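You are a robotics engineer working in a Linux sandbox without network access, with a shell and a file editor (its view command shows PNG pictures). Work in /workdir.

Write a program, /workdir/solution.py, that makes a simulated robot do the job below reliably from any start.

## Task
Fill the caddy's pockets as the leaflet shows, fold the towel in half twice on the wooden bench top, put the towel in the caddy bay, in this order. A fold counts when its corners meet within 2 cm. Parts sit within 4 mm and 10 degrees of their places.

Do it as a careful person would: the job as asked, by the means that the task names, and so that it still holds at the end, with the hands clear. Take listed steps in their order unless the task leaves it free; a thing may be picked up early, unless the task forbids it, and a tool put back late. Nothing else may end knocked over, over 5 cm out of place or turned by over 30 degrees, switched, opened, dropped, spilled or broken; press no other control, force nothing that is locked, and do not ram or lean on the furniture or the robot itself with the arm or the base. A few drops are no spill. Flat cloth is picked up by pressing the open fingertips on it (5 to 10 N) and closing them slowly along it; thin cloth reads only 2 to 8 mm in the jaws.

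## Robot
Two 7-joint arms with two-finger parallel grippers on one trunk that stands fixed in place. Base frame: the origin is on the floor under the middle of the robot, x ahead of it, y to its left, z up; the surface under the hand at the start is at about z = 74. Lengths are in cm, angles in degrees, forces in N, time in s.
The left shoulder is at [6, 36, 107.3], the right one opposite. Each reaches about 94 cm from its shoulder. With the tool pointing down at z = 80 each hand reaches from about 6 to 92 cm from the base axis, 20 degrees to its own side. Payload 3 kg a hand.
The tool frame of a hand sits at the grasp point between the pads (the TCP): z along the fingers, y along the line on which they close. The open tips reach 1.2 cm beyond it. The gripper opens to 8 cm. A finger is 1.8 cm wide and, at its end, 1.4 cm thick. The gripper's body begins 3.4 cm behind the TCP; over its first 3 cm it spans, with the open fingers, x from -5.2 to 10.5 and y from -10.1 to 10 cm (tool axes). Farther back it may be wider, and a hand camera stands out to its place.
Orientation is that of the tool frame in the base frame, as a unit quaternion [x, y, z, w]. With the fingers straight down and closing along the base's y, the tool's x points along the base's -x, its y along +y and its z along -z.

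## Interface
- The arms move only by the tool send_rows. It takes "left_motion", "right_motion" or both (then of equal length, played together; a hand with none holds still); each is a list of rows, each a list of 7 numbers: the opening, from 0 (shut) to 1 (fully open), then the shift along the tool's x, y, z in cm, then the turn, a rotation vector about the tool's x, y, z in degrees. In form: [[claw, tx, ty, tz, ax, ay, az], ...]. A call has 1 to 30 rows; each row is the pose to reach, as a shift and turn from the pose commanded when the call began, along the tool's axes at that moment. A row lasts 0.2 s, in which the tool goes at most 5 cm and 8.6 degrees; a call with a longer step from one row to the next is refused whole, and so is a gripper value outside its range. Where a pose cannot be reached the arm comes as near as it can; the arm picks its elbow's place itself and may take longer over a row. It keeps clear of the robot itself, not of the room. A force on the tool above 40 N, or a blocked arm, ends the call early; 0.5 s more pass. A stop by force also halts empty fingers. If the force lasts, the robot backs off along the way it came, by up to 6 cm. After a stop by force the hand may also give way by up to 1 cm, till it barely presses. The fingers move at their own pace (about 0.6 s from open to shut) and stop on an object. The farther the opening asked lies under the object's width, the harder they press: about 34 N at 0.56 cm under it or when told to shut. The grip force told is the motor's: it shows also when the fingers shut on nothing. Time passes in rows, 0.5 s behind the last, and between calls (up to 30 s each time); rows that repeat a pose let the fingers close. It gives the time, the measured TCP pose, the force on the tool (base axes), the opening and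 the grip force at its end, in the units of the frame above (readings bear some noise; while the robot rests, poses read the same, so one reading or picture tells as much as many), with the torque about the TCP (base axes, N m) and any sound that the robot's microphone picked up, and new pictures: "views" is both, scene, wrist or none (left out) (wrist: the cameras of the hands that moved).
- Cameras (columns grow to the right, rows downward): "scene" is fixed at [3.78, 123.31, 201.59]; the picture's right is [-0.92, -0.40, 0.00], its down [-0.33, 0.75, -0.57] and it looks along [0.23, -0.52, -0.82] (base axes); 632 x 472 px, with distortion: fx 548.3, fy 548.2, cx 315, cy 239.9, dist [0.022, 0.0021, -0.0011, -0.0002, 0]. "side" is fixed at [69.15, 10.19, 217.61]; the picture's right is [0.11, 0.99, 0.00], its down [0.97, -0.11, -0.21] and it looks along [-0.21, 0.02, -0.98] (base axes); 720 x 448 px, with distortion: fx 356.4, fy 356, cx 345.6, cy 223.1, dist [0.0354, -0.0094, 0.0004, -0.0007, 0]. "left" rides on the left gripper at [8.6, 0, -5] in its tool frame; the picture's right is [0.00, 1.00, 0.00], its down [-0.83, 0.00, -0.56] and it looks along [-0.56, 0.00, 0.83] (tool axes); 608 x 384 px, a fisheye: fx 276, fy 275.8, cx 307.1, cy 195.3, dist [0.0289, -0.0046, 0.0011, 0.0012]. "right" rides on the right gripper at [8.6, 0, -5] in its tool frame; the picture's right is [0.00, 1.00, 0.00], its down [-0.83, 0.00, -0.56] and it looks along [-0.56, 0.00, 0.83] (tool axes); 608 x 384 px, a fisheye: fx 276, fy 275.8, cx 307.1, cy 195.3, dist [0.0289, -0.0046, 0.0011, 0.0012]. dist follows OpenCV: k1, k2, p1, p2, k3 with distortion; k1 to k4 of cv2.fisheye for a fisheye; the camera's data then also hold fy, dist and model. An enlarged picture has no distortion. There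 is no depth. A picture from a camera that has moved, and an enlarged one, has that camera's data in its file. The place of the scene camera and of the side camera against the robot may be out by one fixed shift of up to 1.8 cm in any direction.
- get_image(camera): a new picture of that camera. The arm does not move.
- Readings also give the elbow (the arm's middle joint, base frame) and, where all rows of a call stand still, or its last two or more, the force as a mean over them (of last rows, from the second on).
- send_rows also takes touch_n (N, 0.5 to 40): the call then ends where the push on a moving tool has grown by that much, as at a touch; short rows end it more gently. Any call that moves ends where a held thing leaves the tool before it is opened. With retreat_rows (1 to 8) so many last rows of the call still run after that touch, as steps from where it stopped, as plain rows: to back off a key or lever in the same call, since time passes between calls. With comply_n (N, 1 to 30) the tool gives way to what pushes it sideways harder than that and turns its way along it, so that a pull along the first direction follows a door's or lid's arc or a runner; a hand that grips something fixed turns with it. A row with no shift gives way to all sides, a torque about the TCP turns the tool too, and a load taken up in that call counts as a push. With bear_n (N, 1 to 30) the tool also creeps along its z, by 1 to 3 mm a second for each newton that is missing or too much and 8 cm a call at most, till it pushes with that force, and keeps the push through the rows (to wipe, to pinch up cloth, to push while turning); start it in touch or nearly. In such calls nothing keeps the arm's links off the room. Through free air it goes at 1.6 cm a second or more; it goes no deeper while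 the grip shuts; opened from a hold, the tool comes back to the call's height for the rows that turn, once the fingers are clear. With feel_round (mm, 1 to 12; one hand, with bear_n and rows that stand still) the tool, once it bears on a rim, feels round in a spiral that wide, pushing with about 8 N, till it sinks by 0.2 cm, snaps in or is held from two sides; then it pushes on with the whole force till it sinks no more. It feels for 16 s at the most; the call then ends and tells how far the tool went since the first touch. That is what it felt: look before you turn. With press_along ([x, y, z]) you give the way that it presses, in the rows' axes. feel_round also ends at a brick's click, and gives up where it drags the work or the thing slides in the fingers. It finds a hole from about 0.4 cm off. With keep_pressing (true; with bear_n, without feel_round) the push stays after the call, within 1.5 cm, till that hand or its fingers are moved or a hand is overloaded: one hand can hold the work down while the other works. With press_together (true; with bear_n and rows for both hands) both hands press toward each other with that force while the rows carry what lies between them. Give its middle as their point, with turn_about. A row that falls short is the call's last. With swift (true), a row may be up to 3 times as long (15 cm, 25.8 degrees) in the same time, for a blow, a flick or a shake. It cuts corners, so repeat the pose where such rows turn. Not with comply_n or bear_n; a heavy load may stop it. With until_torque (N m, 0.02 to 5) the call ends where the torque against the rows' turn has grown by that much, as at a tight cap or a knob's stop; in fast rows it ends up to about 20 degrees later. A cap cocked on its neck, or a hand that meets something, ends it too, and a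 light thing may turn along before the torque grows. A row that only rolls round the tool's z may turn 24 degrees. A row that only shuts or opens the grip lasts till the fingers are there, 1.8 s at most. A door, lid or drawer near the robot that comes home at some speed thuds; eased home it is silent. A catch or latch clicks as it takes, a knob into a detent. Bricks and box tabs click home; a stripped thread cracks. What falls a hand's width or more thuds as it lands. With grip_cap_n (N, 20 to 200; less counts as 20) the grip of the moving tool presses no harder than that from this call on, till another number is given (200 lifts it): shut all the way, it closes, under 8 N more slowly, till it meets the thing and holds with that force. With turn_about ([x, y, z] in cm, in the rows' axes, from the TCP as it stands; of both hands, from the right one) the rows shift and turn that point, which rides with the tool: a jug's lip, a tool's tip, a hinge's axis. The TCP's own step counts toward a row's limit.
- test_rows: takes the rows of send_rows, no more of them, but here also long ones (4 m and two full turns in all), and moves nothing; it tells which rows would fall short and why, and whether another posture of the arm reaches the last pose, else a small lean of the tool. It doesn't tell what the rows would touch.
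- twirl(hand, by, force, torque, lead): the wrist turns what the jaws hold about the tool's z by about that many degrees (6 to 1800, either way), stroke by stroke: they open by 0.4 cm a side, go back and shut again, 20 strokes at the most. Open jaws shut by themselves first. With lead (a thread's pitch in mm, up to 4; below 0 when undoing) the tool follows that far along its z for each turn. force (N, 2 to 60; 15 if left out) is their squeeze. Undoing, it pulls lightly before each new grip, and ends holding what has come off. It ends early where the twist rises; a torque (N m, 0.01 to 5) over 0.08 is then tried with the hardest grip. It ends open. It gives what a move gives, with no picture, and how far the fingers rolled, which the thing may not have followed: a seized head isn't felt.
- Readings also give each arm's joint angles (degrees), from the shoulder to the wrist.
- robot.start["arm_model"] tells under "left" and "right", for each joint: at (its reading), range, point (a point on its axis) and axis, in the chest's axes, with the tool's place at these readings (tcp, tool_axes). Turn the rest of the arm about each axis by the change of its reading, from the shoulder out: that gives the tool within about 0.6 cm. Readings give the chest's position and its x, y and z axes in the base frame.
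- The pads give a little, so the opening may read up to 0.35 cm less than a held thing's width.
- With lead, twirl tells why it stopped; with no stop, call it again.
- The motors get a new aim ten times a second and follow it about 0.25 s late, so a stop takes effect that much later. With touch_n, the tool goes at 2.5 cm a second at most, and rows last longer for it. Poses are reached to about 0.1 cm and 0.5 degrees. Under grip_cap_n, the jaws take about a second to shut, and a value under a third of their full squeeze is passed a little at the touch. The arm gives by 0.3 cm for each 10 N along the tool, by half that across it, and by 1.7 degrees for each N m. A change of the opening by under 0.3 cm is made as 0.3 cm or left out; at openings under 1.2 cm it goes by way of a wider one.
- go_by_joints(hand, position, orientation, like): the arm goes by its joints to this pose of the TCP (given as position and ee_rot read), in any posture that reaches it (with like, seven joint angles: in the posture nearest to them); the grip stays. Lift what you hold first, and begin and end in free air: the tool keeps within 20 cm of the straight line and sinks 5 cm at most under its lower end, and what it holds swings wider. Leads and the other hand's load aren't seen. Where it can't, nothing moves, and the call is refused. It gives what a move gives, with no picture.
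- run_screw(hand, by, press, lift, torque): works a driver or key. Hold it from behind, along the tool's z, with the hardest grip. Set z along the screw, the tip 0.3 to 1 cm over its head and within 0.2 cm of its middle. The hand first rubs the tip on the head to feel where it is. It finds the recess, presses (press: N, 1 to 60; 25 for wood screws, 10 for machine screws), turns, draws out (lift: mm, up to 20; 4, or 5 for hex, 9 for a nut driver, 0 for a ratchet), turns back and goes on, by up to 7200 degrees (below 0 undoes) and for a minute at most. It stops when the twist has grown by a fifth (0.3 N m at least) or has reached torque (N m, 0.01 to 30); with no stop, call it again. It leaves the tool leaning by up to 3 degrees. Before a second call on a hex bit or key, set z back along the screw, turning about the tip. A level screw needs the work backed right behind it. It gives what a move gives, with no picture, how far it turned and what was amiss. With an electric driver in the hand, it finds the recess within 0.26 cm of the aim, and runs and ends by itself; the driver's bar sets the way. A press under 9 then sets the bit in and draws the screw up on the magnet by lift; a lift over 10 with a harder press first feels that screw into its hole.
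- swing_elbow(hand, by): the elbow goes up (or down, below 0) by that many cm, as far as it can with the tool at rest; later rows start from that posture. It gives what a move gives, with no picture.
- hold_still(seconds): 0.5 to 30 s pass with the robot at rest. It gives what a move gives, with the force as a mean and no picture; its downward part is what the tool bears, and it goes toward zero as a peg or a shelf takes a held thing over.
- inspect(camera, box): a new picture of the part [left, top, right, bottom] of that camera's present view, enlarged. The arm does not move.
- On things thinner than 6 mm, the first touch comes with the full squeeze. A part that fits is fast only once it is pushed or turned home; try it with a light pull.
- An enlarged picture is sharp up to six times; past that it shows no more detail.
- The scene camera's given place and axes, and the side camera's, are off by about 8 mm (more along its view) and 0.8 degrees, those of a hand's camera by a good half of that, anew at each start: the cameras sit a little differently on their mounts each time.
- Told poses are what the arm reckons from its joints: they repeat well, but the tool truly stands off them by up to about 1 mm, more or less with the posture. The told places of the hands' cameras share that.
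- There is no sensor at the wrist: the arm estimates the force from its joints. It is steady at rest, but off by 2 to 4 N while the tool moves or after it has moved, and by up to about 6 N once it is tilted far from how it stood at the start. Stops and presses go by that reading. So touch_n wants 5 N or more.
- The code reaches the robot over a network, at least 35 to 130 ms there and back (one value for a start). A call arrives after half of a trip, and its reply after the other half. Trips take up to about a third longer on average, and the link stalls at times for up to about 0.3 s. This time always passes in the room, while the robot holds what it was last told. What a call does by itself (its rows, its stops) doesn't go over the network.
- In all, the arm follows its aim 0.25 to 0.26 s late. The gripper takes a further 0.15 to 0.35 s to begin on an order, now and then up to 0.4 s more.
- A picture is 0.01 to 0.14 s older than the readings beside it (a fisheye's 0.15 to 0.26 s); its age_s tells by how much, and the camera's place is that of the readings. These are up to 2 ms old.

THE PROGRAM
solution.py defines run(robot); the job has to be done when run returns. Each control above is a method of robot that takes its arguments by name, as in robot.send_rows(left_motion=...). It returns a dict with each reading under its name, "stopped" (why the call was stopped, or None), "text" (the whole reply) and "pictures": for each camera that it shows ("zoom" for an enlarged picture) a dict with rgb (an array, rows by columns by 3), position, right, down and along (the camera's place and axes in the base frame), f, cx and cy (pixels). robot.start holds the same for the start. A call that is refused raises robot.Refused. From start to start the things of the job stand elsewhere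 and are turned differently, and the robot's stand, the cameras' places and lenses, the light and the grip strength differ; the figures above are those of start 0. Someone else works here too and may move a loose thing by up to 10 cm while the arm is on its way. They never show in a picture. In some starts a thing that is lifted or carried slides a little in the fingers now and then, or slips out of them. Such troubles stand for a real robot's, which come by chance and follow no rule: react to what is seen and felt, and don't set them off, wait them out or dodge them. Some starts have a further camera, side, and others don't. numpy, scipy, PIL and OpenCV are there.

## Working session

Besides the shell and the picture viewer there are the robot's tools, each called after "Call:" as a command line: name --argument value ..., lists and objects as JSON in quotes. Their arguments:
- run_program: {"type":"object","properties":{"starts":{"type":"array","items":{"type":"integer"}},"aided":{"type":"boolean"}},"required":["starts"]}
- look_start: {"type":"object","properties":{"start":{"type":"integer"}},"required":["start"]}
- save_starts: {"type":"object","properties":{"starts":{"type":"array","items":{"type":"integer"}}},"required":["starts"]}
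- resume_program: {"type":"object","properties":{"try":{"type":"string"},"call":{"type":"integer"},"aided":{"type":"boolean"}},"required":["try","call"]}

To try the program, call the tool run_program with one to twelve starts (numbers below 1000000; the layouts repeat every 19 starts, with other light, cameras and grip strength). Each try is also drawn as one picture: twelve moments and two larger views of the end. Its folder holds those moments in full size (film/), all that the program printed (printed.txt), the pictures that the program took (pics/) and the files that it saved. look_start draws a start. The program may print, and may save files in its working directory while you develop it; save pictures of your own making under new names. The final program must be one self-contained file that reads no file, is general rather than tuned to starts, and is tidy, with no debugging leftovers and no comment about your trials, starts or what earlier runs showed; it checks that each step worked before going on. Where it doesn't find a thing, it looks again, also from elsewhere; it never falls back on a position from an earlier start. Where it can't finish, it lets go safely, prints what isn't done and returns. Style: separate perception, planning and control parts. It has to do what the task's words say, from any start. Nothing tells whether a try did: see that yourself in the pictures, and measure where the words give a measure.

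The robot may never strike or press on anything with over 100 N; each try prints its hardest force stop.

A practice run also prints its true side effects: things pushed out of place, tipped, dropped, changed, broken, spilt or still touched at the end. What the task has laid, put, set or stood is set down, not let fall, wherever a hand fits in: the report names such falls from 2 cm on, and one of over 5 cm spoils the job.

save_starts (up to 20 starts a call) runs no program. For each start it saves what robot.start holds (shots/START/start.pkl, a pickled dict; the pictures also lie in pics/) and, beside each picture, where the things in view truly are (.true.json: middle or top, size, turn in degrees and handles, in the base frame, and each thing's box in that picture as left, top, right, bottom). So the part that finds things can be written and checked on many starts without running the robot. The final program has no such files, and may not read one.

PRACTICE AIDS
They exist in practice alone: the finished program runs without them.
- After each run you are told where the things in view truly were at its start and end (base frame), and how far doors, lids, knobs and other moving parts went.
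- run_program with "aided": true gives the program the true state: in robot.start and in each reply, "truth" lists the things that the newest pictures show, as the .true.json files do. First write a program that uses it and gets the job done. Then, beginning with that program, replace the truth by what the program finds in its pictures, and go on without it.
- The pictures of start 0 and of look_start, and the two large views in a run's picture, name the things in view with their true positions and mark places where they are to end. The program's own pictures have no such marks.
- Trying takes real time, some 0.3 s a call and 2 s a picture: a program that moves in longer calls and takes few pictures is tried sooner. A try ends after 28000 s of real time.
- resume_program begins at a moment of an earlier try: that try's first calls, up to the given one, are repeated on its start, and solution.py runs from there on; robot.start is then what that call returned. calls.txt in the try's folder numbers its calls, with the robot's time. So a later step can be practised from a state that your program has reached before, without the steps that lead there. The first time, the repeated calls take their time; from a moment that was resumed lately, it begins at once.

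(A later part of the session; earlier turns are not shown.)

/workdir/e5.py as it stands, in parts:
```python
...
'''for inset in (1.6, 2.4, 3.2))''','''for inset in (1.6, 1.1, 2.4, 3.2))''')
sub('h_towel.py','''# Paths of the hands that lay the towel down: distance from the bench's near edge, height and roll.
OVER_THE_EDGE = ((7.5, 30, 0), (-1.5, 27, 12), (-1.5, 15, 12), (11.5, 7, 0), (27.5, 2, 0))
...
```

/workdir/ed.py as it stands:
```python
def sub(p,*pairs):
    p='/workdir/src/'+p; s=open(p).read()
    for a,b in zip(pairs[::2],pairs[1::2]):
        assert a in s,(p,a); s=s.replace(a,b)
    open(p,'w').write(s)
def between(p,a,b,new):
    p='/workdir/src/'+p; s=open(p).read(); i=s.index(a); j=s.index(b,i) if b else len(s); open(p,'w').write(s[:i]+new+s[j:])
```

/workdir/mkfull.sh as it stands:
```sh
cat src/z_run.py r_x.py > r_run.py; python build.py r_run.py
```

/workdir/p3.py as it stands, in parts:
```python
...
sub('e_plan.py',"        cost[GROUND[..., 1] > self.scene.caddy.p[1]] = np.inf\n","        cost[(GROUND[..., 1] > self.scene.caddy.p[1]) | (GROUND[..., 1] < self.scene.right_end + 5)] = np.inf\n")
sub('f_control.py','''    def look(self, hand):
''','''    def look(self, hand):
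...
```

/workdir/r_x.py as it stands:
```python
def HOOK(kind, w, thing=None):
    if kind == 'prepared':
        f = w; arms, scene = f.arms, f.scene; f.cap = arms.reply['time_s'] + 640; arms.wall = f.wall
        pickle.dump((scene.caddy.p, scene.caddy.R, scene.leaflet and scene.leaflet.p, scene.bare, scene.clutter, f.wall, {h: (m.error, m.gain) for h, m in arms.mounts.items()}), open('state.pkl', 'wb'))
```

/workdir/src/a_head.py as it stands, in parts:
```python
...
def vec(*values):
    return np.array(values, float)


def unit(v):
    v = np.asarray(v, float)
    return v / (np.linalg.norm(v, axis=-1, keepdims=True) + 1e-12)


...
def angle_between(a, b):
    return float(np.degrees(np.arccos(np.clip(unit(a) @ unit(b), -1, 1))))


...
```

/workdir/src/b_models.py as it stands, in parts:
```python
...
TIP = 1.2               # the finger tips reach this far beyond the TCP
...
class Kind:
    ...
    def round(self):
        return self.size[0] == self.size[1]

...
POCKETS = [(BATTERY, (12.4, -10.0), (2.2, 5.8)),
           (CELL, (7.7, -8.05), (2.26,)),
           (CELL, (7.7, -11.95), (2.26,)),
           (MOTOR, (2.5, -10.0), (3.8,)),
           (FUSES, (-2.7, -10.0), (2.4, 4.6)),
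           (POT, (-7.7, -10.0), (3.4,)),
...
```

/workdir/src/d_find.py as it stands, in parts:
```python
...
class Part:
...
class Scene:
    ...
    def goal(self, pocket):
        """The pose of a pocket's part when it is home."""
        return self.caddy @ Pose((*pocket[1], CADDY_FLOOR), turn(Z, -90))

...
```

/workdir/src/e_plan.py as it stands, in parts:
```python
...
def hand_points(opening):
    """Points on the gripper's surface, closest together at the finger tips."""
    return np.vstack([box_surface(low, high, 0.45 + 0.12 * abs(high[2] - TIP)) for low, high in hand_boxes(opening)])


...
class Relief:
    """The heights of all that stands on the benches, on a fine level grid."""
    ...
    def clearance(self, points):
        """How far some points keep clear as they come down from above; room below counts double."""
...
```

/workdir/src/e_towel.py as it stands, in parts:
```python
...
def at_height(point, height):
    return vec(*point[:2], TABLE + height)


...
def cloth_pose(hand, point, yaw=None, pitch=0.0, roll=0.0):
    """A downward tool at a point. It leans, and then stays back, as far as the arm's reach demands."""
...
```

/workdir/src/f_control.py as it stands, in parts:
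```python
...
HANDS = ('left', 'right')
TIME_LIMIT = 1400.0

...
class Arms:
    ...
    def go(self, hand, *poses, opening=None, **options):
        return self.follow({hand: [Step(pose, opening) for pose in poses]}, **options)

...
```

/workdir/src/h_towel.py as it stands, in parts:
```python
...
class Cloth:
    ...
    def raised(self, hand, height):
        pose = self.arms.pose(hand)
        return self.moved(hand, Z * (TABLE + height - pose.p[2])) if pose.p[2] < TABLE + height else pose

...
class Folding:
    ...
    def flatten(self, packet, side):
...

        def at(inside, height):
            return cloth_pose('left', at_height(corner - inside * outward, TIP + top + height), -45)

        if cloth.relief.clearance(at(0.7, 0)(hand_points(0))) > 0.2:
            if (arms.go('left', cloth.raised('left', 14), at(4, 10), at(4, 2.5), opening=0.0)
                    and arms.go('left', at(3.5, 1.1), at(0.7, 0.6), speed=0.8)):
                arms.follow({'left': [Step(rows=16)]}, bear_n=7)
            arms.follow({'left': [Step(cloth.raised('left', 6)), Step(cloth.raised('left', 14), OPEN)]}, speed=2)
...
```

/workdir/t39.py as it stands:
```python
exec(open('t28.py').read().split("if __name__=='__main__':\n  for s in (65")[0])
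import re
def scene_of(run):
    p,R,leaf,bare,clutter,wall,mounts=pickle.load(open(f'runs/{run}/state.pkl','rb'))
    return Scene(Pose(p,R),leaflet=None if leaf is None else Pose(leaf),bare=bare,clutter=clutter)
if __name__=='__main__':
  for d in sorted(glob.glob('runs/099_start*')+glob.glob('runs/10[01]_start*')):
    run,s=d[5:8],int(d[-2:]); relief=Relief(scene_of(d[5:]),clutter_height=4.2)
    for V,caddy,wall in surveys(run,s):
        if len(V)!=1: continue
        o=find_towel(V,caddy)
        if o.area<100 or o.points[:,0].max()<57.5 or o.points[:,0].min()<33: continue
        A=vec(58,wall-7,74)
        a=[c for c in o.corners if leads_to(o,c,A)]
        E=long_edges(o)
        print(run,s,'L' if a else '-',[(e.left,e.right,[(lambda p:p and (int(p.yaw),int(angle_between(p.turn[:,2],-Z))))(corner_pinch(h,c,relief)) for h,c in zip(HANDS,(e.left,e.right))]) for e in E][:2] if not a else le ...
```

```bash
cd /workdir; sed -n 30,66p src/e_plan.py; cat > t62.py <<'EOF'
exec(open('t39.py').read().split("if __name__=='__main__':\n  for d in")[0])
sc=scene_of('103_start1074'); sc.parts=[Part(p[0],sc.goal(p),2.0) for p in POCKETS]
relief=Relief(sc,clutter_height=4.2)
for c in ((8.9,-2.3),(9.5,-2.8),(8,-1.5)):
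  corner=sc.caddy((*c,0.7)); outward=unit(vec(1,-1,0)); top=1.1
  for yaw,pitch in ((-45,0),(-90,0),(-90,-10),(-90,-14),(-90,-18),(-75,-14)):
    at=lambda i,h: cloth_pose('left',at_height(corner-i*outward,TIP+top+h),yaw,pitch)
    print(c,yaw,pitch,[round(float(relief.clearance(at(*a)(hand_points(0)))),2) for a in ((0.7,0),(0.7,-.3),(3.5,1.1))],round(angle_between(at(.7,0).R[:,2],-Z)),at(.7,0).R[:,2].round(2))
EOF
python t62.py
```

```text
def wrist_strain(hand, pose):
    """0 in the middle of the wrist's travel and 1 at its ends."""
    return abs(yaw_and_lean(hand, pose)[0] - middle_yaw(hand, pose.p)) / WRIST_TRAVEL


def steps_between(hand, start, end, count):
    """Tool poses evenly spaced from one pose (left out) to another, turning the way that the wrist can."""
    (yaw0, lean0), (yaw1, lean1) = yaw_and_lean(hand, start), yaw_and_lean(hand, end)
    return [Pose(start.p + t * (end.p - start.p), tool_turn(yaw0 + t * (yaw1 - yaw0))
                 @ Rotation.from_rotvec(lean0 + t * (lean1 - lean0), degrees=True).as_matrix())
            for t in np.arange(1, count + 1) / count]


def turn_between(hand, start, end):
    (yaw0, lean0), (yaw1, lean1) = yaw_and_lean(hand, start), yaw_and_lean(hand, end)
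    return abs(yaw1 - yaw0) + np.linalg.norm(lean1 - lean0)


def viewpoint(hand, target, yaw, slant, distance):
    """The tool pose whose camera looks at a point along a heading, slanted so far from the vertical."""
    middle = middle_yaw(hand, target)
    R = tool_turn(middle + np.clip(wrap(yaw - middle), -140, 140), 34 - slant)
    return Pose(target - R @ (distance * vec(-0.559, 0, 0.829) + vec(8.6, 0, -5)), R)


def box_surface(low, high, spacing):
    axes = [np.linspace(a, b, int(np.ceil((b - a) / spacing)) + 1) for a, b in zip(low, high)]
    points = np.stack(np.meshgrid(*axes), -1).reshape(-1, 3)
    return points[(np.isclose(points, low) | np.isclose(points, high)).any(1)]


@functools.lru_cache(maxsize=64)
def hand_points(opening):
    """Points on the gripper's surface, closest together at the finger tips."""
    return np.vstack([box_surface(low, high, 0.45 + 0.12 * abs(high[2] - TIP)) for low, high in hand_boxes(opening)])

(8.9, -2.3) -45 0 [0.0, 0.0, 1.3] 0 [ 0. -0. -1.]
(8.9, -2.3) -90 0 [0.0, 0.0, 1.3] 0 [ 0. -0. -1.]
(8.9, -2.3) -90 -10 [0.45, 0.12, 1.3] 10 [ 0.   -0.17 -0.98]
(8.9, -2.3) -90 -14 [0.64, 0.04, 1.3] 14 [ 0.   -0.24 -0.97]
(8.9, -2.3) -90 -18 [0.56, 0.0, 1.3] 18 [ 0.   -0.31 -0.95]
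(8.9, -2.3) -75 -14 [0.45, 0.04, 1.3] 14 [ 0.06 -0.23 -0.97]
(9.5, -2.8) -45 0 [0.0, 0.0, 0.8] 0 [ 0. -0. -1.]
(9.5, -2.8) -90 0 [0.0, 0.0, 1.3] 0 [ 0. -0. -1.]
(9.5, -2.8) -90 -10 [0.12, 0.12, 1.3] 10 [ 0.   -0.17 -0.98]
(9.5, -2.8) -90 -14 [0.45, 0.04, 1.3] 14 [ 0.   -0.24 -0.97]
(9.5, -2.8) -90 -18 [0.56, 0.0, 1.3] 18 [ 0.   -0.31 -0.95]
(9.5, -2.8) -75 -14 [0.0, 0.0, 1.3] 14 [ 0.06 -0.23 -0.97]
(8, -1.5) -45 0 [0.0, 0.0, 1.3] 0 [ 0. -0. -1.]
(8, -1.5) -90 0 [0.8, 0.4, 1.3] 0 [ 0. -0. -1.]
(8, -1.5) -90 -10 [0.72, 0.12, 1.3] 10 [ 0.   -0.17 -0.98]
(8, -1.5) -90 -14 [0.64, 0.04, 1.3] 14 [ 0.   -0.24 -0.97]
(8, -1.5) -90 -18 [0.56, 0.0, 1.3] 18 [ 0.   -0.31 -0.95]
(8, -1.5) -75 -14 [0.64, 0.04, 1.3] 14 [ 0.06 -0.23 -0.97]
```

```bash
cd /workdir; python - <<'EOF'
from ed import *
sub('h_towel.py','''        def at(inside, height):
            return cloth_pose('left', at_height(corner - inside * outward, TIP + top + height), -45)

        if cloth.relief.clearance(at(0.7, 0)(hand_points(0))) > 0.2:
            if (arms.go('left', cloth.raised('left', 14), at(4, 10), at(4, 2.5), opening=0.0)
                    and arms.go('left', at(3.5, 1.1), at(0.7, 0.6), speed=0.8)):
''','''        def at(inside, height, lean):
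            return cloth_pose('left', at_height(corner - inside * outward, TIP + top + height), *lean)

        leans = (lean for lean in ((-45, 0), (-90, -14)) if cloth.relief.clearance(at(0.7, 0, lean)(hand_points(0))) > 0.3)
        lean = next(leans, None)
        if lean:
            if (arms.go('left', cloth.raised('left', 14), at(4, 10, lean), at(4, 2.5, lean), opening=0.0)
                    and arms.go('left', at(3.5, 1.1, lean), at(0.7, 0.6, lean), speed=0.8)):
''')
sub('f_control.py','TIME_LIMIT = 1400.0','TIME_LIMIT = 1550.0')
EOF
sed -i "s/ f.cap = arms.reply\['time_s'\] + 640;//" r_x.py; cat r_x.py | head -3; sh mkfull.sh; python -c "import solution"; grep -n "def TRUE" -A8 src/a_head.py; grep -n "def TOWEL" -A5 src/a_head.py
```

```text
def HOOK(kind, w, thing=None):
    if kind == 'prepared':
        f = w; arms, scene = f.arms, f.scene; arms.wall = f.wall
2775 lines
92:def TRUE(arms, part):  # DEV
93-    names = {'servo': 'spare servo', 'motor': 'spare motor', 'cell': 'purple cell'}  # DEV
94-    c = part.pose((part.kind.corners.min(0) + part.kind.corners.max(0)) / 2)  # DEV
95-    T = [t for t in getattr(arms, 'truth', None) or [] if t['name'] == names.get(part.kind.name, part.kind.name)]  # DEV
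96-    t = min(T, key=lambda t: np.linalg.norm(c - t['centre']), default=None)  # DEV
97-    return f"| err {c - t['centre']} T{part.tilt:.1f}/{t['tilt']} y{wrap(heading(part.pose.R[:, 0]) - t['yaw']):.1f}" if t else ''  # DEV
98-SHOWN = []  # DEV
99-def TOWEL(arms):  # DEV
100-    t = [t for t in getattr(arms, 'truth', None) or [] if t['name'] == 'towel']  # DEV
99:def TOWEL(arms):  # DEV
100-    t = [t for t in getattr(arms, 'truth', None) or [] if t['name'] == 'towel']  # DEV
101-    return np.array(t[0]['own_corners']) if t else None  # DEV
102-def SHOW(arms, view=None, o=None):  # DEV
103-    if view is None: view = arms.look('left')  # DEV
104-    C = TOWEL(arms); k = 1.0  # DEV
```

Call:
run_program --starts '[1102,1104,1105,1106,1107,1108,1109,1110,1113,1115,1119,1120]' --aided true

```text
start 1102: the program ran to its end; ended at 681 s after 373 calls; force stops 1, the hardest at 40 N; side effects: none; picture: runs/104_start1102/film.png
truly, at the start (base frame, cm): spare servo middle [42.7, -13.2, 77.2], turned -90.0 degrees; grease pot middle [53.1, -10.1, 77.6], turned -118.0 degrees; fuse case middle [38.1, -13.2, 77.3], turned -90.0 degrees; spare motor middle [47.7, -13.2, 78.5], turned -90.0 degrees; purple cell middle [62.9, -11.0, 78.6], turned -90.0 degrees; purple cell middle [62.9, -15.4, 78.6], turned -90.0 degrees; battery pack middle [54.4, -23.1, 75.0], turned -175.0 degrees; towel middle [50.6, 39.5, 76.1], its own corners [[55.9, 37.5, 74.1], [53.2, 50.4, 75.6], [51.3, 48.2, 74.1], [39.9, 30.4, 74.1]], 25% lying open; wooden bench top top [67.5, 37.0, 74.0], turned 90.0 degrees; caddy bay top [50.5, 12.9, 74.6], turned -90.0 degrees; spares board middle [50.5, -13.2, 75.2], turned -90.0 degrees; pit caddy middle [50.5,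 9.0, 75.5], turned -90.0 degrees; pit kit leaflet middle [80.0, 23.3, 87.3], turned -94.0 degrees
truly, at the end (base frame, cm): spare servo middle [37.9, -0.6, 76.7], turned -90.0 degrees; grease pot middle [42.8, -0.7, 77.1], turned -164.0 degrees; fuse case middle [47.8, -0.7, 76.8], turned -91.0 degrees; spare motor middle [53.1, -0.9, 78.0], turned -81.0 degrees; purple cell middle [58.4, 1.1, 78.1], turned -132.0 degrees; purple cell middle [58.2, -2.8, 78.1], turned -93.0 degrees; battery pack middle [63.0, -0.9, 78.2], turned -91.0 degrees; towel middle [50.4, 13.0, 75.0], its own corners [[60.2, 7.5, 75.4], [60.3, 7.6, 75.3], [60.2, 7.7, 74.9], [59.9, 6.8, 74.9]], 26% lying open; wooden bench top top [67.5, 37.0, 74.0], turned 90.0 degrees; caddy bay top [50.8, 13.2, 74.6], turned -91.0 degrees; pit caddy middle [50.7, 9.2, 75.5], turned -91.0 degrees; pit kit leaflet middle [80.0, 23.3, 87.3], turned -94.0 degrees; spares board middle [50.5, -13.2, 75.2], turned -90.0 degrees; processor module middle [57.1, -52.8, 76.4], turned -90.0 degrees; cube relay middle [62.7, -51.2, 76.9], turned -90.0 degrees
Done.

start 1104: the program ran to its end; ended at 1560 s after 809 calls; force stops 2, the hardest at 40 N; side effects: none; picture: runs/104_start1104/film.png
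truly, at the start (base frame, cm): spare servo middle [44.0, -21.8, 75.0], turned -19.0 degrees; grease pot middle [56.8, -9.5, 77.6], turned 35.0 degrees; fuse case middle [36.4, -13.7, 77.3], turned 28.0 degrees; spare motor middle [47.7, -13.2, 78.5], turned -90.0 degrees; purple cell middle [62.9, -11.0, 78.6], turned -90.0 degrees; purple cell middle [62.9, -15.4, 78.6], turned -90.0 degrees; battery pack middle [54.8, -17.6, 78.7], turned -174.0 degrees; towel middle [52.2, 44.2, 75.9], its own corners [[57.3, 44.0, 74.1], [56.6, 54.1, 74.1], [54.0, 54.0, 74.1], [40.0, 39.6, 74.1]], 32% lying open; wooden bench top top [67.5, 37.0, 74.0], turned 90.0 degrees; caddy bay top [50.5, 12.9, 74.6], turned -90.0 degrees; processor module middle [57.1, -52.8, 76.4], turned -90.0 degrees; cube relay middle [62.7, -57.4, 76.9], turned -90.0 degrees; pit kit leaflet middle [79.1, 20.9, 87.3], turned -94.0 degrees; cube relay middle [62.7, -51.2, 76.9], turned -90.0 degrees; module board middle [65.5, -57.3, 75.0], turned -90.0 degrees; driver module middle [68.3, -57.4, 76.6], turned -90.0 degrees
truly, at the end (base frame, cm): spare servo middle [38.0, -1.0, 76.7], turned -90.0 degrees; grease pot middle [42.7, -1.0, 77.1], turned -10.0 degrees; fuse case middle [47.7, -0.9, 76.8], turned -90.0 degrees; spare motor middle [53.1, -0.9, 78.0], turned -129.0 degrees; purple cell middle [58.2, 0.9, 78.1], turned -128.0 degrees; purple cell middle [58.2, -2.9, 78.1], turned -93.0 degrees; battery pack middle [62.9, -1.0, 78.2], turned -91.0 degrees; towel middle [49.7, 13.2, 75.1], its own corners [[60.1, 8.7, 75.3], [59.4, 8.3, 75.3], [59.0, 6.5, 74.7], [59.2, 7.2, 74.7]], 27% lying open; wooden bench top top [67.5, 37.0, 74.0], turned 90.0 degrees; caddy bay top [50.5,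 13.0, 74.6], turned -90.0 degrees; pit caddy middle [50.5, 9.0, 75.5], turned -90.0 degrees; pit kit leaflet middle [79.1, 20.9, 87.3], turned -94.0 degrees; spares board middle [50.5, -13.2, 75.2], turned -90.0 degrees; processor module middle [57.1, -52.8, 76.4], turned -90.0 degrees; cube relay middle [62.7, -51.2, 76.9], turned -90.0 degrees
Stopped: it takes too long.
Not done: the towel does not lie neatly folded in the bay.

start 1105: the program ran to its end; ended at 757 s after 425 calls; force stops 1, the hardest at 40 N; side effects: none; picture: runs/104_start1105/film.png
truly, at the start (base frame, cm): spare servo middle [46.2, -16.8, 77.2], turned 16.0 degrees; grease pot middle [52.4, -15.8, 77.6], turned 5.0 degrees; fuse case middle [35.1, -20.6, 75.1], turned 160.0 degrees; spare motor middle [48.2, -9.2, 78.5], turned 167.0 degrees; purple cell middle [54.4, -11.2, 78.6], turned -104.0 degrees; purple cell middle [69.5, -16.7, 75.0], turned -93.0 degrees; battery pack middle [57.9, -12.9, 78.7], turned -92.0 degrees; towel middle [52.5, 35.1, 76.1], its own corners [[56.4, 35.0, 74.1], [60.5, 42.7, 76.9], [53.2, 43.9, 74.1], [42.4, 27.0, 74.1]], 24% lying open; wooden bench top top [67.5, 37.0, 74.0], turned 90.0 degrees; caddy bay top [50.5, 12.9, 74.6], turned -90.0 degrees; spares board middle [50.4, -12.6, 75.2], turned -92.0 degrees; pit caddy middle [50.5, 9.0, 75.5], turned -90.0 degrees; pit kit leaflet middle [80.2, 21.5, 87.3], turned -85.0 degrees
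truly, at the end (base frame, cm): spare servo middle [38.0, -0.9, 76.7], turned -90.0 degrees; grease pot middle [42.7, -1.0, 77.1], turned -9.0 degrees; fuse case middle [47.7, -1.0, 76.8], turned -90.0 degrees; spare motor middle [53.1, -1.0, 78.0], turned 116.0 degrees; purple cell middle [58.2, 1.0, 78.1], turned -156.0 degrees; purple cell middle [58.1, -3.0, 78.1], turned 129.0 degrees; battery pack middle [62.9, -1.0, 78.2], turned -90.0 degrees; towel middle [49.3, 12.8, 75.1], its own corners [[59.7, 7.9, 75.0], [59.4, 7.6, 75.3], [59.0, 7.1, 74.7], [59.9, 8.2, 74.9]], 27% lying open; wooden bench top top [67.5, 37.0, 74.0], turned 90.0 degrees; caddy bay top [50.5, 13.0, 74.6], turned -90.0 degrees; pit caddy middle [50.5, 9.0, 75.5], turned -90.0 degrees; pit kit leaflet middle [80.2, 21.5, 87.3], turned -85.0 degrees; spares board middle [50.4, -12.6, 75.2], turned -92.0 degrees; processor module middle [57.1, -52.8, 76.4], turned -90.0 degrees; cube relay middle [62.7, -51.2, 76.9], turned -90.0 degrees
Done.

start 1106: the program ran to its end; ended at 845 s after 468 calls; force stops 1, the hardest at 40 N; side effects: none; picture: runs/104_start1106/film.png
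truly, at the start (base frame, cm): spare servo middle [42.7, -13.2, 77.2], turned -90.0 degrees; grease pot middle [53.5, -16.1, 77.6], turned -141.0 degrees; fuse case middle [36.0, -17.2, 77.3], turned 131.0 degrees; spare motor middle [47.7, -13.2, 78.5], turned -90.0 degrees; purple cell middle [47.2, -21.6, 75.0], turned -176.0 degrees; purple cell middle [69.8, -12.9, 75.1], turned -91.0 degrees; battery pack middle [58.9, -16.4, 78.7], turned 81.0 degrees; towel middle [50.9, 35.7, 75.7], its own corners [[56.0, 35.6, 74.1], [56.3, 45.3, 77.2], [48.7, 45.8, 74.1], [41.6, 23.5, 74.1]], 30% lying open; wooden bench top top [67.5, 37.0, 74.0], turned 90.0 degrees; caddy bay top [50.5, 13.0, 74.6], turned -90.0 degrees; spares board middle [50.5, -13.2, 75.2], turned -90.0 degrees; cube relay middle [62.7, -51.1, 76.9], turned -90.0 degrees; driver module middle [68.3, -51.3, 76.6], turned -90.0 degrees; green fuse middle [73.9, -50.7, 76.7], turned -90.0 degrees; pit kit leaflet middle [80.3, 20.9, 87.3], turned -99.0 degrees; pit caddy middle [50.5, 9.0, 75.5], turned -90.0 degrees
truly, at the end (base frame, cm): spare servo middle [38.0, -1.0, 76.7], turned -90.0 degrees; grease pot middle [42.9, -0.9, 77.1], turned -179.0 degrees; fuse case middle [47.9, -1.0, 76.8], turned -90.0 degrees; spare motor middle [53.2, -1.0, 78.0], turned -78.0 degrees; purple cell middle [58.4, -3.0, 78.1], turned 13.0 degrees; purple cell middle [58.4, 0.9, 78.1], turned 89.0 degrees; battery pack middle [62.9, -1.0, 78.2], turned -90.0 degrees; towel middle [50.3, 13.1, 74.9], its own corners [[60.4, 7.6, 74.8], [59.9, 7.3, 74.9], [59.6, 7.0, 74.7], [60.4, 7.8, 74.7]], 26% lying open; wooden bench top top [67.5, 37.0, 74.0], turned 90.0 degrees; caddy bay top [50.6, 13.0, 74.6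], turned -90.0 degrees; pit caddy middle [50.6, 9.0, 75.5], turned -90.0 degrees; pit kit leaflet middle [80.3, 20.9, 87.3], turned -99.0 degrees; spares board middle [50.5, -13.2, 75.2], turned -90.0 degrees; processor module middle [57.1, -52.8, 76.4], turned -90.0 degrees; cube relay middle [62.7, -51.1, 76.9], turned -90.0 degrees
Done.

start 1107: the program ran to its end; ended at 625 s after 332 calls; force stops 1, the hardest at 40 N; side effects: none; picture: runs/104_start1107/film.png
truly, at the start (base frame, cm): spare servo middle [42.7, -13.2, 77.2], turned -90.0 degrees; grease pot middle [38.2, -9.7, 77.6], turned 153.0 degrees; fuse case middle [37.9, -19.8, 76.8], turned 127.0 degrees; spare motor middle [48.9, -12.0, 78.5], turned 73.0 degrees; purple cell middle [62.9, -11.0, 78.6], turned -90.0 degrees; purple cell middle [62.9, -15.4, 78.6], turned -90.0 degrees; battery pack middle [58.0, -13.2, 78.7], turned -90.0 degrees; towel middle [49.2, 39.3, 76.3], its own corners [[54.3, 40.2, 74.1], [52.4, 51.7, 75.2], [55.0, 40.7, 78.5], [40.0, 29.4, 74.1]], 24% lying open; wooden bench top top [67.5, 37.0, 74.0], turned 90.0 degrees; caddy bay top [50.5, 12.9, 74.6], turned -90.0 degrees; spares board middle [50.5, -13.2, 75.2], turned -90.0 degrees; pit caddy middle [50.5, 9.0, 75.5], turned -90.0 degrees; pit kit leaflet middle [82.2, 23.5, 87.3], turned -85.0 degrees
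truly, at the end (base frame, cm): spare servo middle [38.1, -0.8, 76.7], turned -91.0 degrees; grease pot middle [42.8, -0.8, 77.1], turned 63.0 degrees; fuse case middle [48.0, -1.0, 76.8], turned -91.0 degrees; spare motor middle [53.2, -1.0, 78.0], turned 56.0 degrees; purple cell middle [58.5, 1.0, 78.1], turned -141.0 degrees; purple cell middle [58.4, -2.9, 78.1], turned -45.0 degrees; battery pack middle [63.1, -1.0, 78.2], turned -91.0 degrees; towel middle [50.7, 13.1, 74.9], its own corners [[60.5, 8.0, 75.2], [60.6, 7.4, 75.3], [60.0, 6.6, 74.7], [60.7, 7.2, 75.1]], 28% lying open; wooden bench top top [67.5, 37.0, 74.0], turned 90.0 degrees; caddy bay top [50.8, 13.0, 74.6], turned -91.0 degrees; pit caddy middle [50.8, 9.1, 75.5], turned -91.0 degrees; spares board middle [50.5, -13.2, 75.2], turned -90.0 degrees; pit kit leaflet middle [82.2, 23.5, 87.3], turned -85.0 degrees; processor module middle [57.1, -52.8, 76.4], turned -90.0 degrees; cube relay middle [62.7, -51.2, 76.9], turned -90.0 degrees
Done.

start 1108: the program ran to its end; ended at 750 s after 712 calls; force stops 0; side effects: none; picture: runs/104_start1108/film.png
truly, at the start (base frame, cm): spare servo middle [42.7, -13.2, 77.2], turned -90.0 degrees; grease pot middle [59.2, -13.7, 77.6], turned -150.0 degrees; fuse case middle [39.9, -21.4, 75.1], turned 18.0 degrees; spare motor middle [69.5, -22.0, 75.8], turned 43.0 degrees; purple cell middle [58.5, -8.9, 78.6], turned -13.0 degrees; purple cell middle [54.3, -17.5, 78.6], turned -76.0 degrees; battery pack middle [47.5, -12.7, 78.7], turned -95.0 degrees; towel middle [46.9, 39.3, 76.2], its own corners [[51.7, 39.5, 74.1], [49.4, 50.8, 74.1], [49.2, 47.7, 76.1], [37.5, 30.6, 74.1]], 24% lying open; wooden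 bench top top [67.5, 37.0, 74.0], turned 90.0 degrees; caddy bay top [50.5, 12.9, 74.6], turned -90.0 degrees; spares board middle [50.5, -13.2, 75.2], turned -90.0 degrees; pit caddy middle [50.5, 9.0, 75.5], turned -90.0 degrees; pit kit leaflet middle [77.9, 23.6, 87.3], turned -91.0 degrees
truly, at the end (base frame, cm): spare servo middle [48.5, -35.0, 76.1], turned -61.0 degrees; grease pot middle [59.2, -13.7, 77.6], turned -150.0 degrees; fuse case middle [40.3, -22.7, 75.1], turned 11.0 degrees; spare motor middle [53.1, -0.9, 78.0], turned -99.0 degrees; purple cell middle [58.2, 1.1, 78.1], turned -75.0 degrees; purple cell middle [58.3, -2.9, 78.1], turned -53.0 degrees; battery pack middle [63.0, -0.9, 78.2], turned -90.0 degrees; towel middle [46.9, 39.3, 76.2], its own corners [[51.7, 39.5, 74.1], [49.4, 50.8, 74.1], [49.2, 47.7, 76.1], [37.5, 30.6, 74.1]], 24% lying open; wooden bench top top [67.5, 37.0, 74.0], turned 90.0 degrees; caddy bay top [50.5, 13.0, 74.6], turned -90.0 degrees; processor module middle [57.1, -52.8, 76.4], turned -90.0 degrees; cube relay middle [62.7, -51.2, 76.9], turned -90.0 degrees; spares board middle [50.5, -13.2, 75.2], turned -90.0 degrees; cube relay middle [62.7, -57.4, 76.9], turned -90.0 degrees; driver module middle [68.3, -51.4, 76.6], turned -90.0 degrees; module board middle [65.5, -57.3, 75.0], turned -90.0 degrees
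Stopped: the caddy was not found.
Not done: the pockets are not filled; the towel does not lie neatly folded in the bay.

start 1109: the program ran to its end; ended at 1511 s after 787 calls; force stops 1, the hardest at 40 N; side effects: pc servo on the floor; picture: runs/104_start1109/film.png
truly, at the start (base frame, cm): spare servo middle [42.7, -13.2, 77.2], turned -90.0 degrees; grease pot middle [53.1, -13.2, 77.6], turned -90.0 degrees; fuse case middle [32.6, -18.9, 75.1], turned 84.0 degrees; spare motor middle [36.4, -9.1, 78.5], turned 101.0 degrees; purple cell middle [62.9, -11.0, 78.6], turned -90.0 degrees; purple cell middle [67.8, -24.7, 75.0], turned 66.0 degrees; battery pack middle [59.1, -13.4, 78.7], turned -90.0 degrees; towel middle [51.6, 42.7, 75.9], its own corners [[55.8, 40.5, 74.1], [55.6, 52.7, 74.1], [52.4, 51.8, 74.1], [41.0, 37.0, 74.1]], 29% lying open; wooden bench top top [67.5, 37.0, 74.0], turned 90.0 degrees; caddy bay top [50.5, 12.9, 74.6], turned -90.0 degrees; spares board middle [50.5, -13.2, 75.2], turned -90.0 degrees; pit caddy middle [50.5, 9.0, 75.5], turned -90.0 degrees; cube relay middle [62.7, -51.2, 76.9], turned -90.0 degrees; pit kit leaflet middle [81.6, 22.0, 87.3], turned -81.0 degrees; driver module middle [68.3, -51.4, 76.6], turned -90.0 degrees; processor module middle [57.1, -52.8, 76.4], turned -90.0 degrees
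truly, at the end (base frame, cm): spare servo middle [25.5, -23.7, 1.0], turned 7.0 degrees; grease pot middle [42.8, -0.7, 77.1], turned -137.0 degrees; fuse case middle [47.9, -0.7, 76.8], turned -90.0 degrees; spare motor middle [53.1, -0.8, 78.0], turned 40.0 degrees; purple cell middle [58.4, 1.1, 78.1], turned -142.0 degrees; purple cell middle [58.2, -2.8, 78.1], turned 40.0 degrees; battery pack middle [63.1, -0.7, 78.2], turned 90.0 degrees; towel middle [50.3, 13.1, 75.0], its own corners [[59.9, 7.2, 75.5], [60.4, 7.8, 75.5], [60.1, 7.8, 74.8], [60.0, 6.6, 74.7]], 27% lying open; wooden bench top top [67.5, 37.0, 74.0], turned 90.0 degrees; caddy bay top [50.7, 13.2, 74.6], turned -90.0 degrees; pit caddy middle [50.7, 9.2, 75.5], turned -90.0 degrees; spares board middle [50.5, -13.2, 75.2], turned -90.0 degrees; pit kit leaflet middle [81.6, 22.0, 87.3], turned -81.0 degrees; processor module middle [57.1, -52.8, 76.4], turned -90.0 degrees; cube relay middle [62.7, -51.2, 76.9], turned -90.0 degrees
Not done: the servo is not in its pocket.

start 1110: the program ran to its end; ended at 1598 s after 849 calls; force stops 5, the hardest at 40 N; side effects: none; picture: runs/104_start1110/film.png
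truly, at the start (base frame, cm): spare servo middle [42.7, -23.2, 77.2], turned -90.0 degrees; grease pot middle [53.1, -23.2, 77.6], turned -90.0 degrees; fuse case middle [38.1, -23.2, 77.3], turned -90.0 degrees; spare motor middle [47.7, -23.2, 78.5], turned -90.0 degrees; purple cell middle [62.9, -21.0, 78.6], turned -90.0 degrees; purple cell middle [53.6, -19.1, 78.6], turned 79.0 degrees; battery pack middle [59.0, -27.6, 78.7], turned 101.0 degrees; towel middle [52.0, 27.7, 76.4], its own corners [[56.3, 28.9, 74.1], [53.9, 37.5, 77.1], [54.2, 24.8, 80.7], [42.1, 21.7, 74.1]], 24% lying open; wooden bench top top [67.5, 27.0, 74.0], turned 90.0 degrees; caddy bay top [50.5, 3.0, 74.6], turned -90.0 degrees; pit kit leaflet middle [79.2, 14.2, 87.3], turned -90.0 degrees; spares board middle [50.5, -23.2, 75.2], turned -90.0 degrees; pit caddy middle [50.5, -1.0, 75.5], turned -90.0 degrees; team t-shirt middle [78.5, 50.8, 76.6], its own corners (two of the hem, then the upper outer ends) [[84.0, 53.1, 74.6], [81.4, 48.5, 74.2], [77.6, 54.2, 74.1], [78.6, 36.2, 74.7]], the middle of its top edge [74.5, 47.0, 74.2], 20% lying open; cube relay middle [62.7, -61.1, 76.9], turned -90.0 degrees
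truly, at the end (base frame, cm): spare servo middle [38.0, -10.9, 76.7], turned -89.0 degrees; grease pot middle [42.8, -10.9, 77.1], turned -122.0 degrees; fuse case middle [47.8, -10.8, 76.8], turned -89.0 degrees; spare motor middle [53.1, -10.8, 78.0], turned -87.0 degrees; purple cell middle [58.2, -12.7, 78.1], turned -63.0 degrees; purple cell middle [58.3, -8.9, 78.1], turned 38.0 degrees; battery pack middle [63.0, -10.8, 78.2], turned -89.0 degrees; towel middle [44.3, 8.4, 76.7], its own corners [[49.3, 6.9, 74.7], [38.3, 9.0, 76.7], [42.9, 18.2, 74.5], [44.3, 8.1, 74.8]], 19% lying open; wooden bench top top [67.5, 27.0, 74.0], turned 90.0 degrees; caddy bay top [50.5, 3.1, 74.6], turned -90.0 degrees; pit caddy middle [50.5, -0.9, 75.5], turned -90.0 degrees; pit kit leaflet middle [79.2, 14.2, 87.3], turned -90.0 degrees; spares board middle [50.5, -23.2, 75.2], turned -90.0 degrees
Stopped: it takes too long.
Not done: the towel does not lie neatly folded in the bay.

start 1113: the program ran to its end; ended at 1593 s after 1521 calls; force stops 1, the hardest at 40 N; side effects: none; picture: runs/104_start1113/film.png
truly, at the start (base frame, cm): spare servo middle [42.5, -15.3, 77.2], turned -111.0 degrees; grease pot middle [53.1, -13.2, 77.6], turned -90.0 degrees; fuse case middle [36.4, -11.2, 77.3], turned 123.0 degrees; spare motor middle [49.6, -23.7, 75.8], turned 175.0 degrees; purple cell middle [62.9, -11.0, 78.6], turned -90.0 degrees; purple cell middle [48.1, -9.1, 78.6], turned -145.0 degrees; battery pack middle [58.0, -13.2, 78.7], turned -90.0 degrees; towel middle [52.4, 38.2, 76.0], its own corners [[57.0, 38.3, 74.1], [63.3, 45.3, 76.3], [51.5, 47.0, 76.0], [42.2, 31.0, 74.1]], 28% lying open; wooden bench top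 top [67.5, 37.0, 74.0], turned 90.0 degrees; caddy bay top [50.5, 13.0, 74.6], turned -90.0 degrees; spares board middle [50.5, -13.2, 75.2], turned -90.0 degrees; pit caddy middle [50.5, 9.0, 75.5], turned -90.0 degrees; cube relay middle [62.7, -51.1, 76.9], turned -90.0 degrees; pit kit leaflet middle [79.0, 23.9, 87.3], turned -86.0 degrees; driver module middle [68.3, -51.3, 76.6], turned -90.0 degrees; processor module middle [57.1, -52.8, 76.4], turned -90.0 degrees
truly, at the end (base frame, cm): spare servo middle [38.1, -0.9, 76.7], turned -90.0 degrees; grease pot middle [43.1, -1.0, 77.1], turned 82.0 degrees; fuse case middle [47.9, -0.9, 76.8], turned -89.0 degrees; spare motor middle [53.2, -0.9, 78.0], turned 90.0 degrees; purple cell middle [58.3, 1.0, 78.1], turned -112.0 degrees; purple cell middle [58.4, -2.9, 78.1], turned -134.0 degrees; battery pack middle [63.0, -1.0, 78.2], turned -90.0 degrees; towel middle [44.8, 55.6, 74.4], its own corners [[34.4, 60.3, 74.1], [35.7, 60.9, 74.1], [34.7, 61.5, 75.1], [35.0, 60.9, 74.9]], 27% lying open; wooden bench top top [67.5, 37.0, 74.0], turned 90.0 degrees; caddy bay top [50.6, 13.0, 74.6], turned -90.0 degrees; spares board middle [50.5, -13.2, 75.2], turned -90.0 degrees; folded team t-shirt middle [48.9, 77.7, 77.1], turned -89.0 degrees; pit caddy middle [50.6, 9.0, 75.5], turned -90.0 degrees; folded team t-shirt middle [49.8, 78.2, 75.0], turned -91.0 degrees; processor module middle [57.1, -52.8, 76.4], turned -90.0 degrees; cube relay middle [62.7, -51.1, 76.9], turned -90.0 degrees
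Stopped: it takes too long.
Not done: the battery pack is not in its pocket; the cell is not in its pocket; the motor is not in its pocket; the servo is not in its pocket; the towel does not lie neatly folded in the bay.

start 1115: the program ran to its end; ended at 1593 s after 799 calls; force stops 1, the hardest at 40 N; side effects: none; picture: runs/104_start1115/film.png
truly, at the start (base frame, cm): spare servo middle [42.5, -12.8, 77.2], turned -92.0 degrees; grease pot middle [52.9, -13.2, 77.6], turned -92.0 degrees; fuse case middle [37.8, -10.4, 77.3], turned -15.0 degrees; spare motor middle [47.5, -13.0, 78.5], turned -92.0 degrees; purple cell middle [62.8, -11.3, 78.6], turned -92.0 degrees; purple cell middle [47.1, -17.2, 78.6], turned 81.0 degrees; battery pack middle [59.5, -23.0, 75.0], turned -15.0 degrees; towel middle [50.4, 42.2, 76.0], its own corners [[55.5, 40.7, 74.1], [54.8, 53.3, 75.1], [52.5, 50.8, 74.1], [38.9, 32.8, 74.1]], 29% lying open; wooden bench top top [67.5, 37.0, 74.0], turned 90.0 degrees; caddy bay top [50.5, 12.9, 74.6], turned -90.0 degrees; pit kit leaflet middle [80.8, 21.0, 87.3], turned -93.0 degrees; spares board middle [50.3, -13.1, 75.2], turned -92.0 degrees; pit caddy middle [50.5, 9.0, 75.5], turned -90.0 degrees; team t-shirt middle [78.5, 60.8, 76.6], its own corners (two of the hem, then the upper outer ends) [[84.0, 63.1, 74.6], [81.4, 58.4, 74.2], [77.6, 64.2, 74.1], [78.7, 46.2, 74.7]], the middle of its top edge [74.5, 57.0, 74.2], 20% lying open
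truly, at the end (base frame, cm): spare servo middle [38.2, -0.8, 76.7], turned -90.0 degrees; grease pot middle [43.0, -0.8, 77.1], turned -139.0 degrees; fuse case middle [48.2, -0.8, 76.8], turned -90.0 degrees; spare motor middle [53.4, -0.8, 78.0], turned -74.0 degrees; purple cell middle [58.5, 1.1, 78.1], turned 167.0 degrees; purple cell middle [58.6, -2.8, 78.1], turned 74.0 degrees; battery pack middle [63.3, -0.7, 78.2], turned -90.0 degrees; towel middle [45.1, 53.6, 74.5], its own corners [[35.8, 58.2, 74.6], [37.2, 59.4, 74.1], [36.2, 60.4, 75.2], [34.2, 54.3, 76.1]], 29% lying open; wooden bench top top [67.5, 37.0, 74.0], turned 90.0 degrees; caddy bay top [50.8, 13.1, 74.6], turned -90.0 degrees; spares board middle [50.2, -13.1, 75.2], turned -92.0 degrees; folded team t-shirt middle [49.0, 77.7, 77.1], turned -89.0 degrees; pit caddy middle [50.8, 9.2, 75.5], turned -90.0 degrees; folded team t-shirt middle [49.8, 78.2, 75.0], turned -91.0 degrees; processor module middle [57.1, -52.8, 76.4], turned -90.0 degrees; cube relay middle [62.7, -51.2, 76.9], turned -90.0 degrees
Stopped: it takes too long.
Not done: the towel does not lie neatly folded in the bay.

start 1119: the program ran to its end; ended at 1219 s after 631 calls; force stops 0; side effects: none; picture: runs/104_start1119/film.png
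truly, at the start (base frame, cm): spare servo middle [42.7, -13.2, 77.2], turned -90.0 degrees; grease pot middle [53.1, -13.2, 77.6], turned -90.0 degrees; fuse case middle [36.0, -10.1, 77.3], turned -146.0 degrees; spare motor middle [52.4, -23.8, 75.8], turned 178.0 degrees; purple cell middle [47.0, -12.0, 78.6], turned -175.0 degrees; purple cell middle [47.9, -21.5, 75.1], turned 1.0 degrees; battery pack middle [58.0, -13.2, 78.7], turned -90.0 degrees; towel middle [46.0, 39.6, 76.1], its own corners [[50.2, 39.3, 74.1], [50.5, 51.5, 74.1], [50.0, 38.8, 79.5], [38.3, 29.1, 74.1]], 26% lying open; wooden bench top top [67.5, 37.0, 74.0], turned 90.0 degrees; caddy bay top [50.5, 13.0, 74.6], turned -90.0 degrees; spares board middle [50.5, -13.2, 75.2], turned -90.0 degrees; pit caddy middle [50.5, 9.0, 75.5], turned -90.0 degrees; pit kit leaflet middle [78.4, 23.4, 87.3], turned -90.0 degrees; team t-shirt middle [78.5, 60.8, 76.6], its own corners (two of the hem, then the upper outer ends) [[84.0, 63.1, 74.6], [81.4, 58.5, 74.2], [77.6, 64.2, 74.1], [78.6, 46.2, 74.7]], the middle of its top edge [74.5, 57.0, 74.2], 20% lying open; folded team t-shirt middle [48.9, 77.7, 77.1], turned -89.0 degrees; folded team t-shirt middle [49.8, 78.2, 75.0], turned -91.0 degrees
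truly, at the end (base frame, cm): spare servo middle [37.9, -0.9, 76.7], turned -89.0 degrees; grease pot middle [42.7, -1.0, 77.1], turned -125.0 degrees; fuse case middle [47.8, -0.9, 76.8], turned -90.0 degrees; spare motor middle [53.1, -0.9, 78.0], turned 108.0 degrees; purple cell middle [58.1, 1.0, 78.1], turned 116.0 degrees; purple cell middle [58.3, -2.9, 78.1], turned -116.0 degrees; battery pack middle [62.9, -0.9, 78.2], turned -89.0 degrees; towel middle [49.4, 13.4, 74.9], its own corners [[59.0, 7.5, 75.0], [59.0, 6.9, 74.7], [59.3, 8.0, 75.4], [59.6, 8.4, 75.4]], 27% lying open; wooden bench top top [67.5, 37.0, 74.0], turned 90.0 degrees; caddy bay top [50.5, 13.0, 74.6], turned -90.0 degrees; pit caddy middle [50.5, 9.0, 75.5], turned -90.0 degrees; pit kit leaflet middle [78.4, 23.4, 87.3], turned -90.0 degrees; spares board middle [50.5, -13.2, 75.2], turned -90.0 degrees; processor module middle [57.1, -52.8, 76.4], turned -90.0 degrees; cube relay middle [62.7, -51.1, 76.9], turned -90.0 degrees
Done.

start 1120: the program ran to its end; ended at 1560 s after 939 calls; force stops 0; side effects: none; picture: runs/104_start1120/film.png
truly, at the start (base frame, cm): spare servo middle [38.5, -6.8, 76.4], turned 180.0 degrees; grease pot middle [52.3, -10.2, 77.6], turned 83.0 degrees; fuse case middle [32.2, -19.6, 75.1], turned -22.0 degrees; spare motor middle [44.7, -15.4, 78.5], turned -124.0 degrees; purple cell middle [52.6, -16.9, 78.6], turned -178.0 degrees; purple cell middle [62.6, -15.6, 78.6], turned -91.0 degrees; battery pack middle [57.7, -13.3, 78.7], turned -91.0 degrees; towel middle [47.5, 39.1, 76.0], its own corners [[52.8, 39.3, 74.1], [51.1, 50.3, 74.1], [41.3, 51.2, 74.1], [38.8, 31.1, 74.1]], 29% lying open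; wooden bench top top [67.5, 37.0, 74.0], turned 90.0 degrees; caddy bay top [50.5, 13.0, 74.6], turned -90.0 degrees; spares board middle [50.3, -13.2, 75.2], turned -91.0 degrees; pit caddy middle [50.5, 9.0, 75.5], turned -90.0 degrees; pit kit leaflet middle [81.4, 23.1, 87.3], turned -91.0 degrees
truly, at the end (base frame, cm): spare servo middle [38.3, -15.1, 76.1], turned -108.0 degrees; grease pot middle [52.5, -38.4, 76.5], turned 116.0 degrees; fuse case middle [44.9, -29.6, 76.2], turned -80.0 degrees; spare motor middle [58.6, -29.5, 77.4], turned 165.0 degrees; purple cell middle [69.9, 14.3, 77.5], turned 45.0 degrees; purple cell middle [68.6, 17.7, 77.5], turned -112.0 degrees; battery pack middle [64.9, 16.2, 78.2], turned -70.0 degrees; towel middle [46.5, 40.6, 76.1], its own corners [[52.7, 39.7, 74.1], [51.7, 50.8, 74.1], [40.4, 52.2, 74.1], [39.1, 32.6, 74.1]], 27% lying open; wooden bench top top [67.5, 37.0, 74.0], turned 90.0 degrees; caddy bay top [48.4, 25.0, 74.6], turned -70.0 degrees; processor module middle [57.1, -52.8, 76.4], turned -90.0 degrees; cube relay middle [62.7, -51.1, 76.9], turned -90.0 degrees; driver module middle [68.3, -51.3, 76.6], turned -90.0 degrees; cube relay middle [62.7, -57.3, 76.9], turned -90.0 degrees; module board middle [65.5, -57.3, 75.0], turned -90.0 degrees; green fuse middle [73.9, -50.7, 76.7], turned -90.0 degrees
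Stopped: it takes too long.
Not done: the pockets are not filled; the towel does not lie neatly folded in the bay.
```

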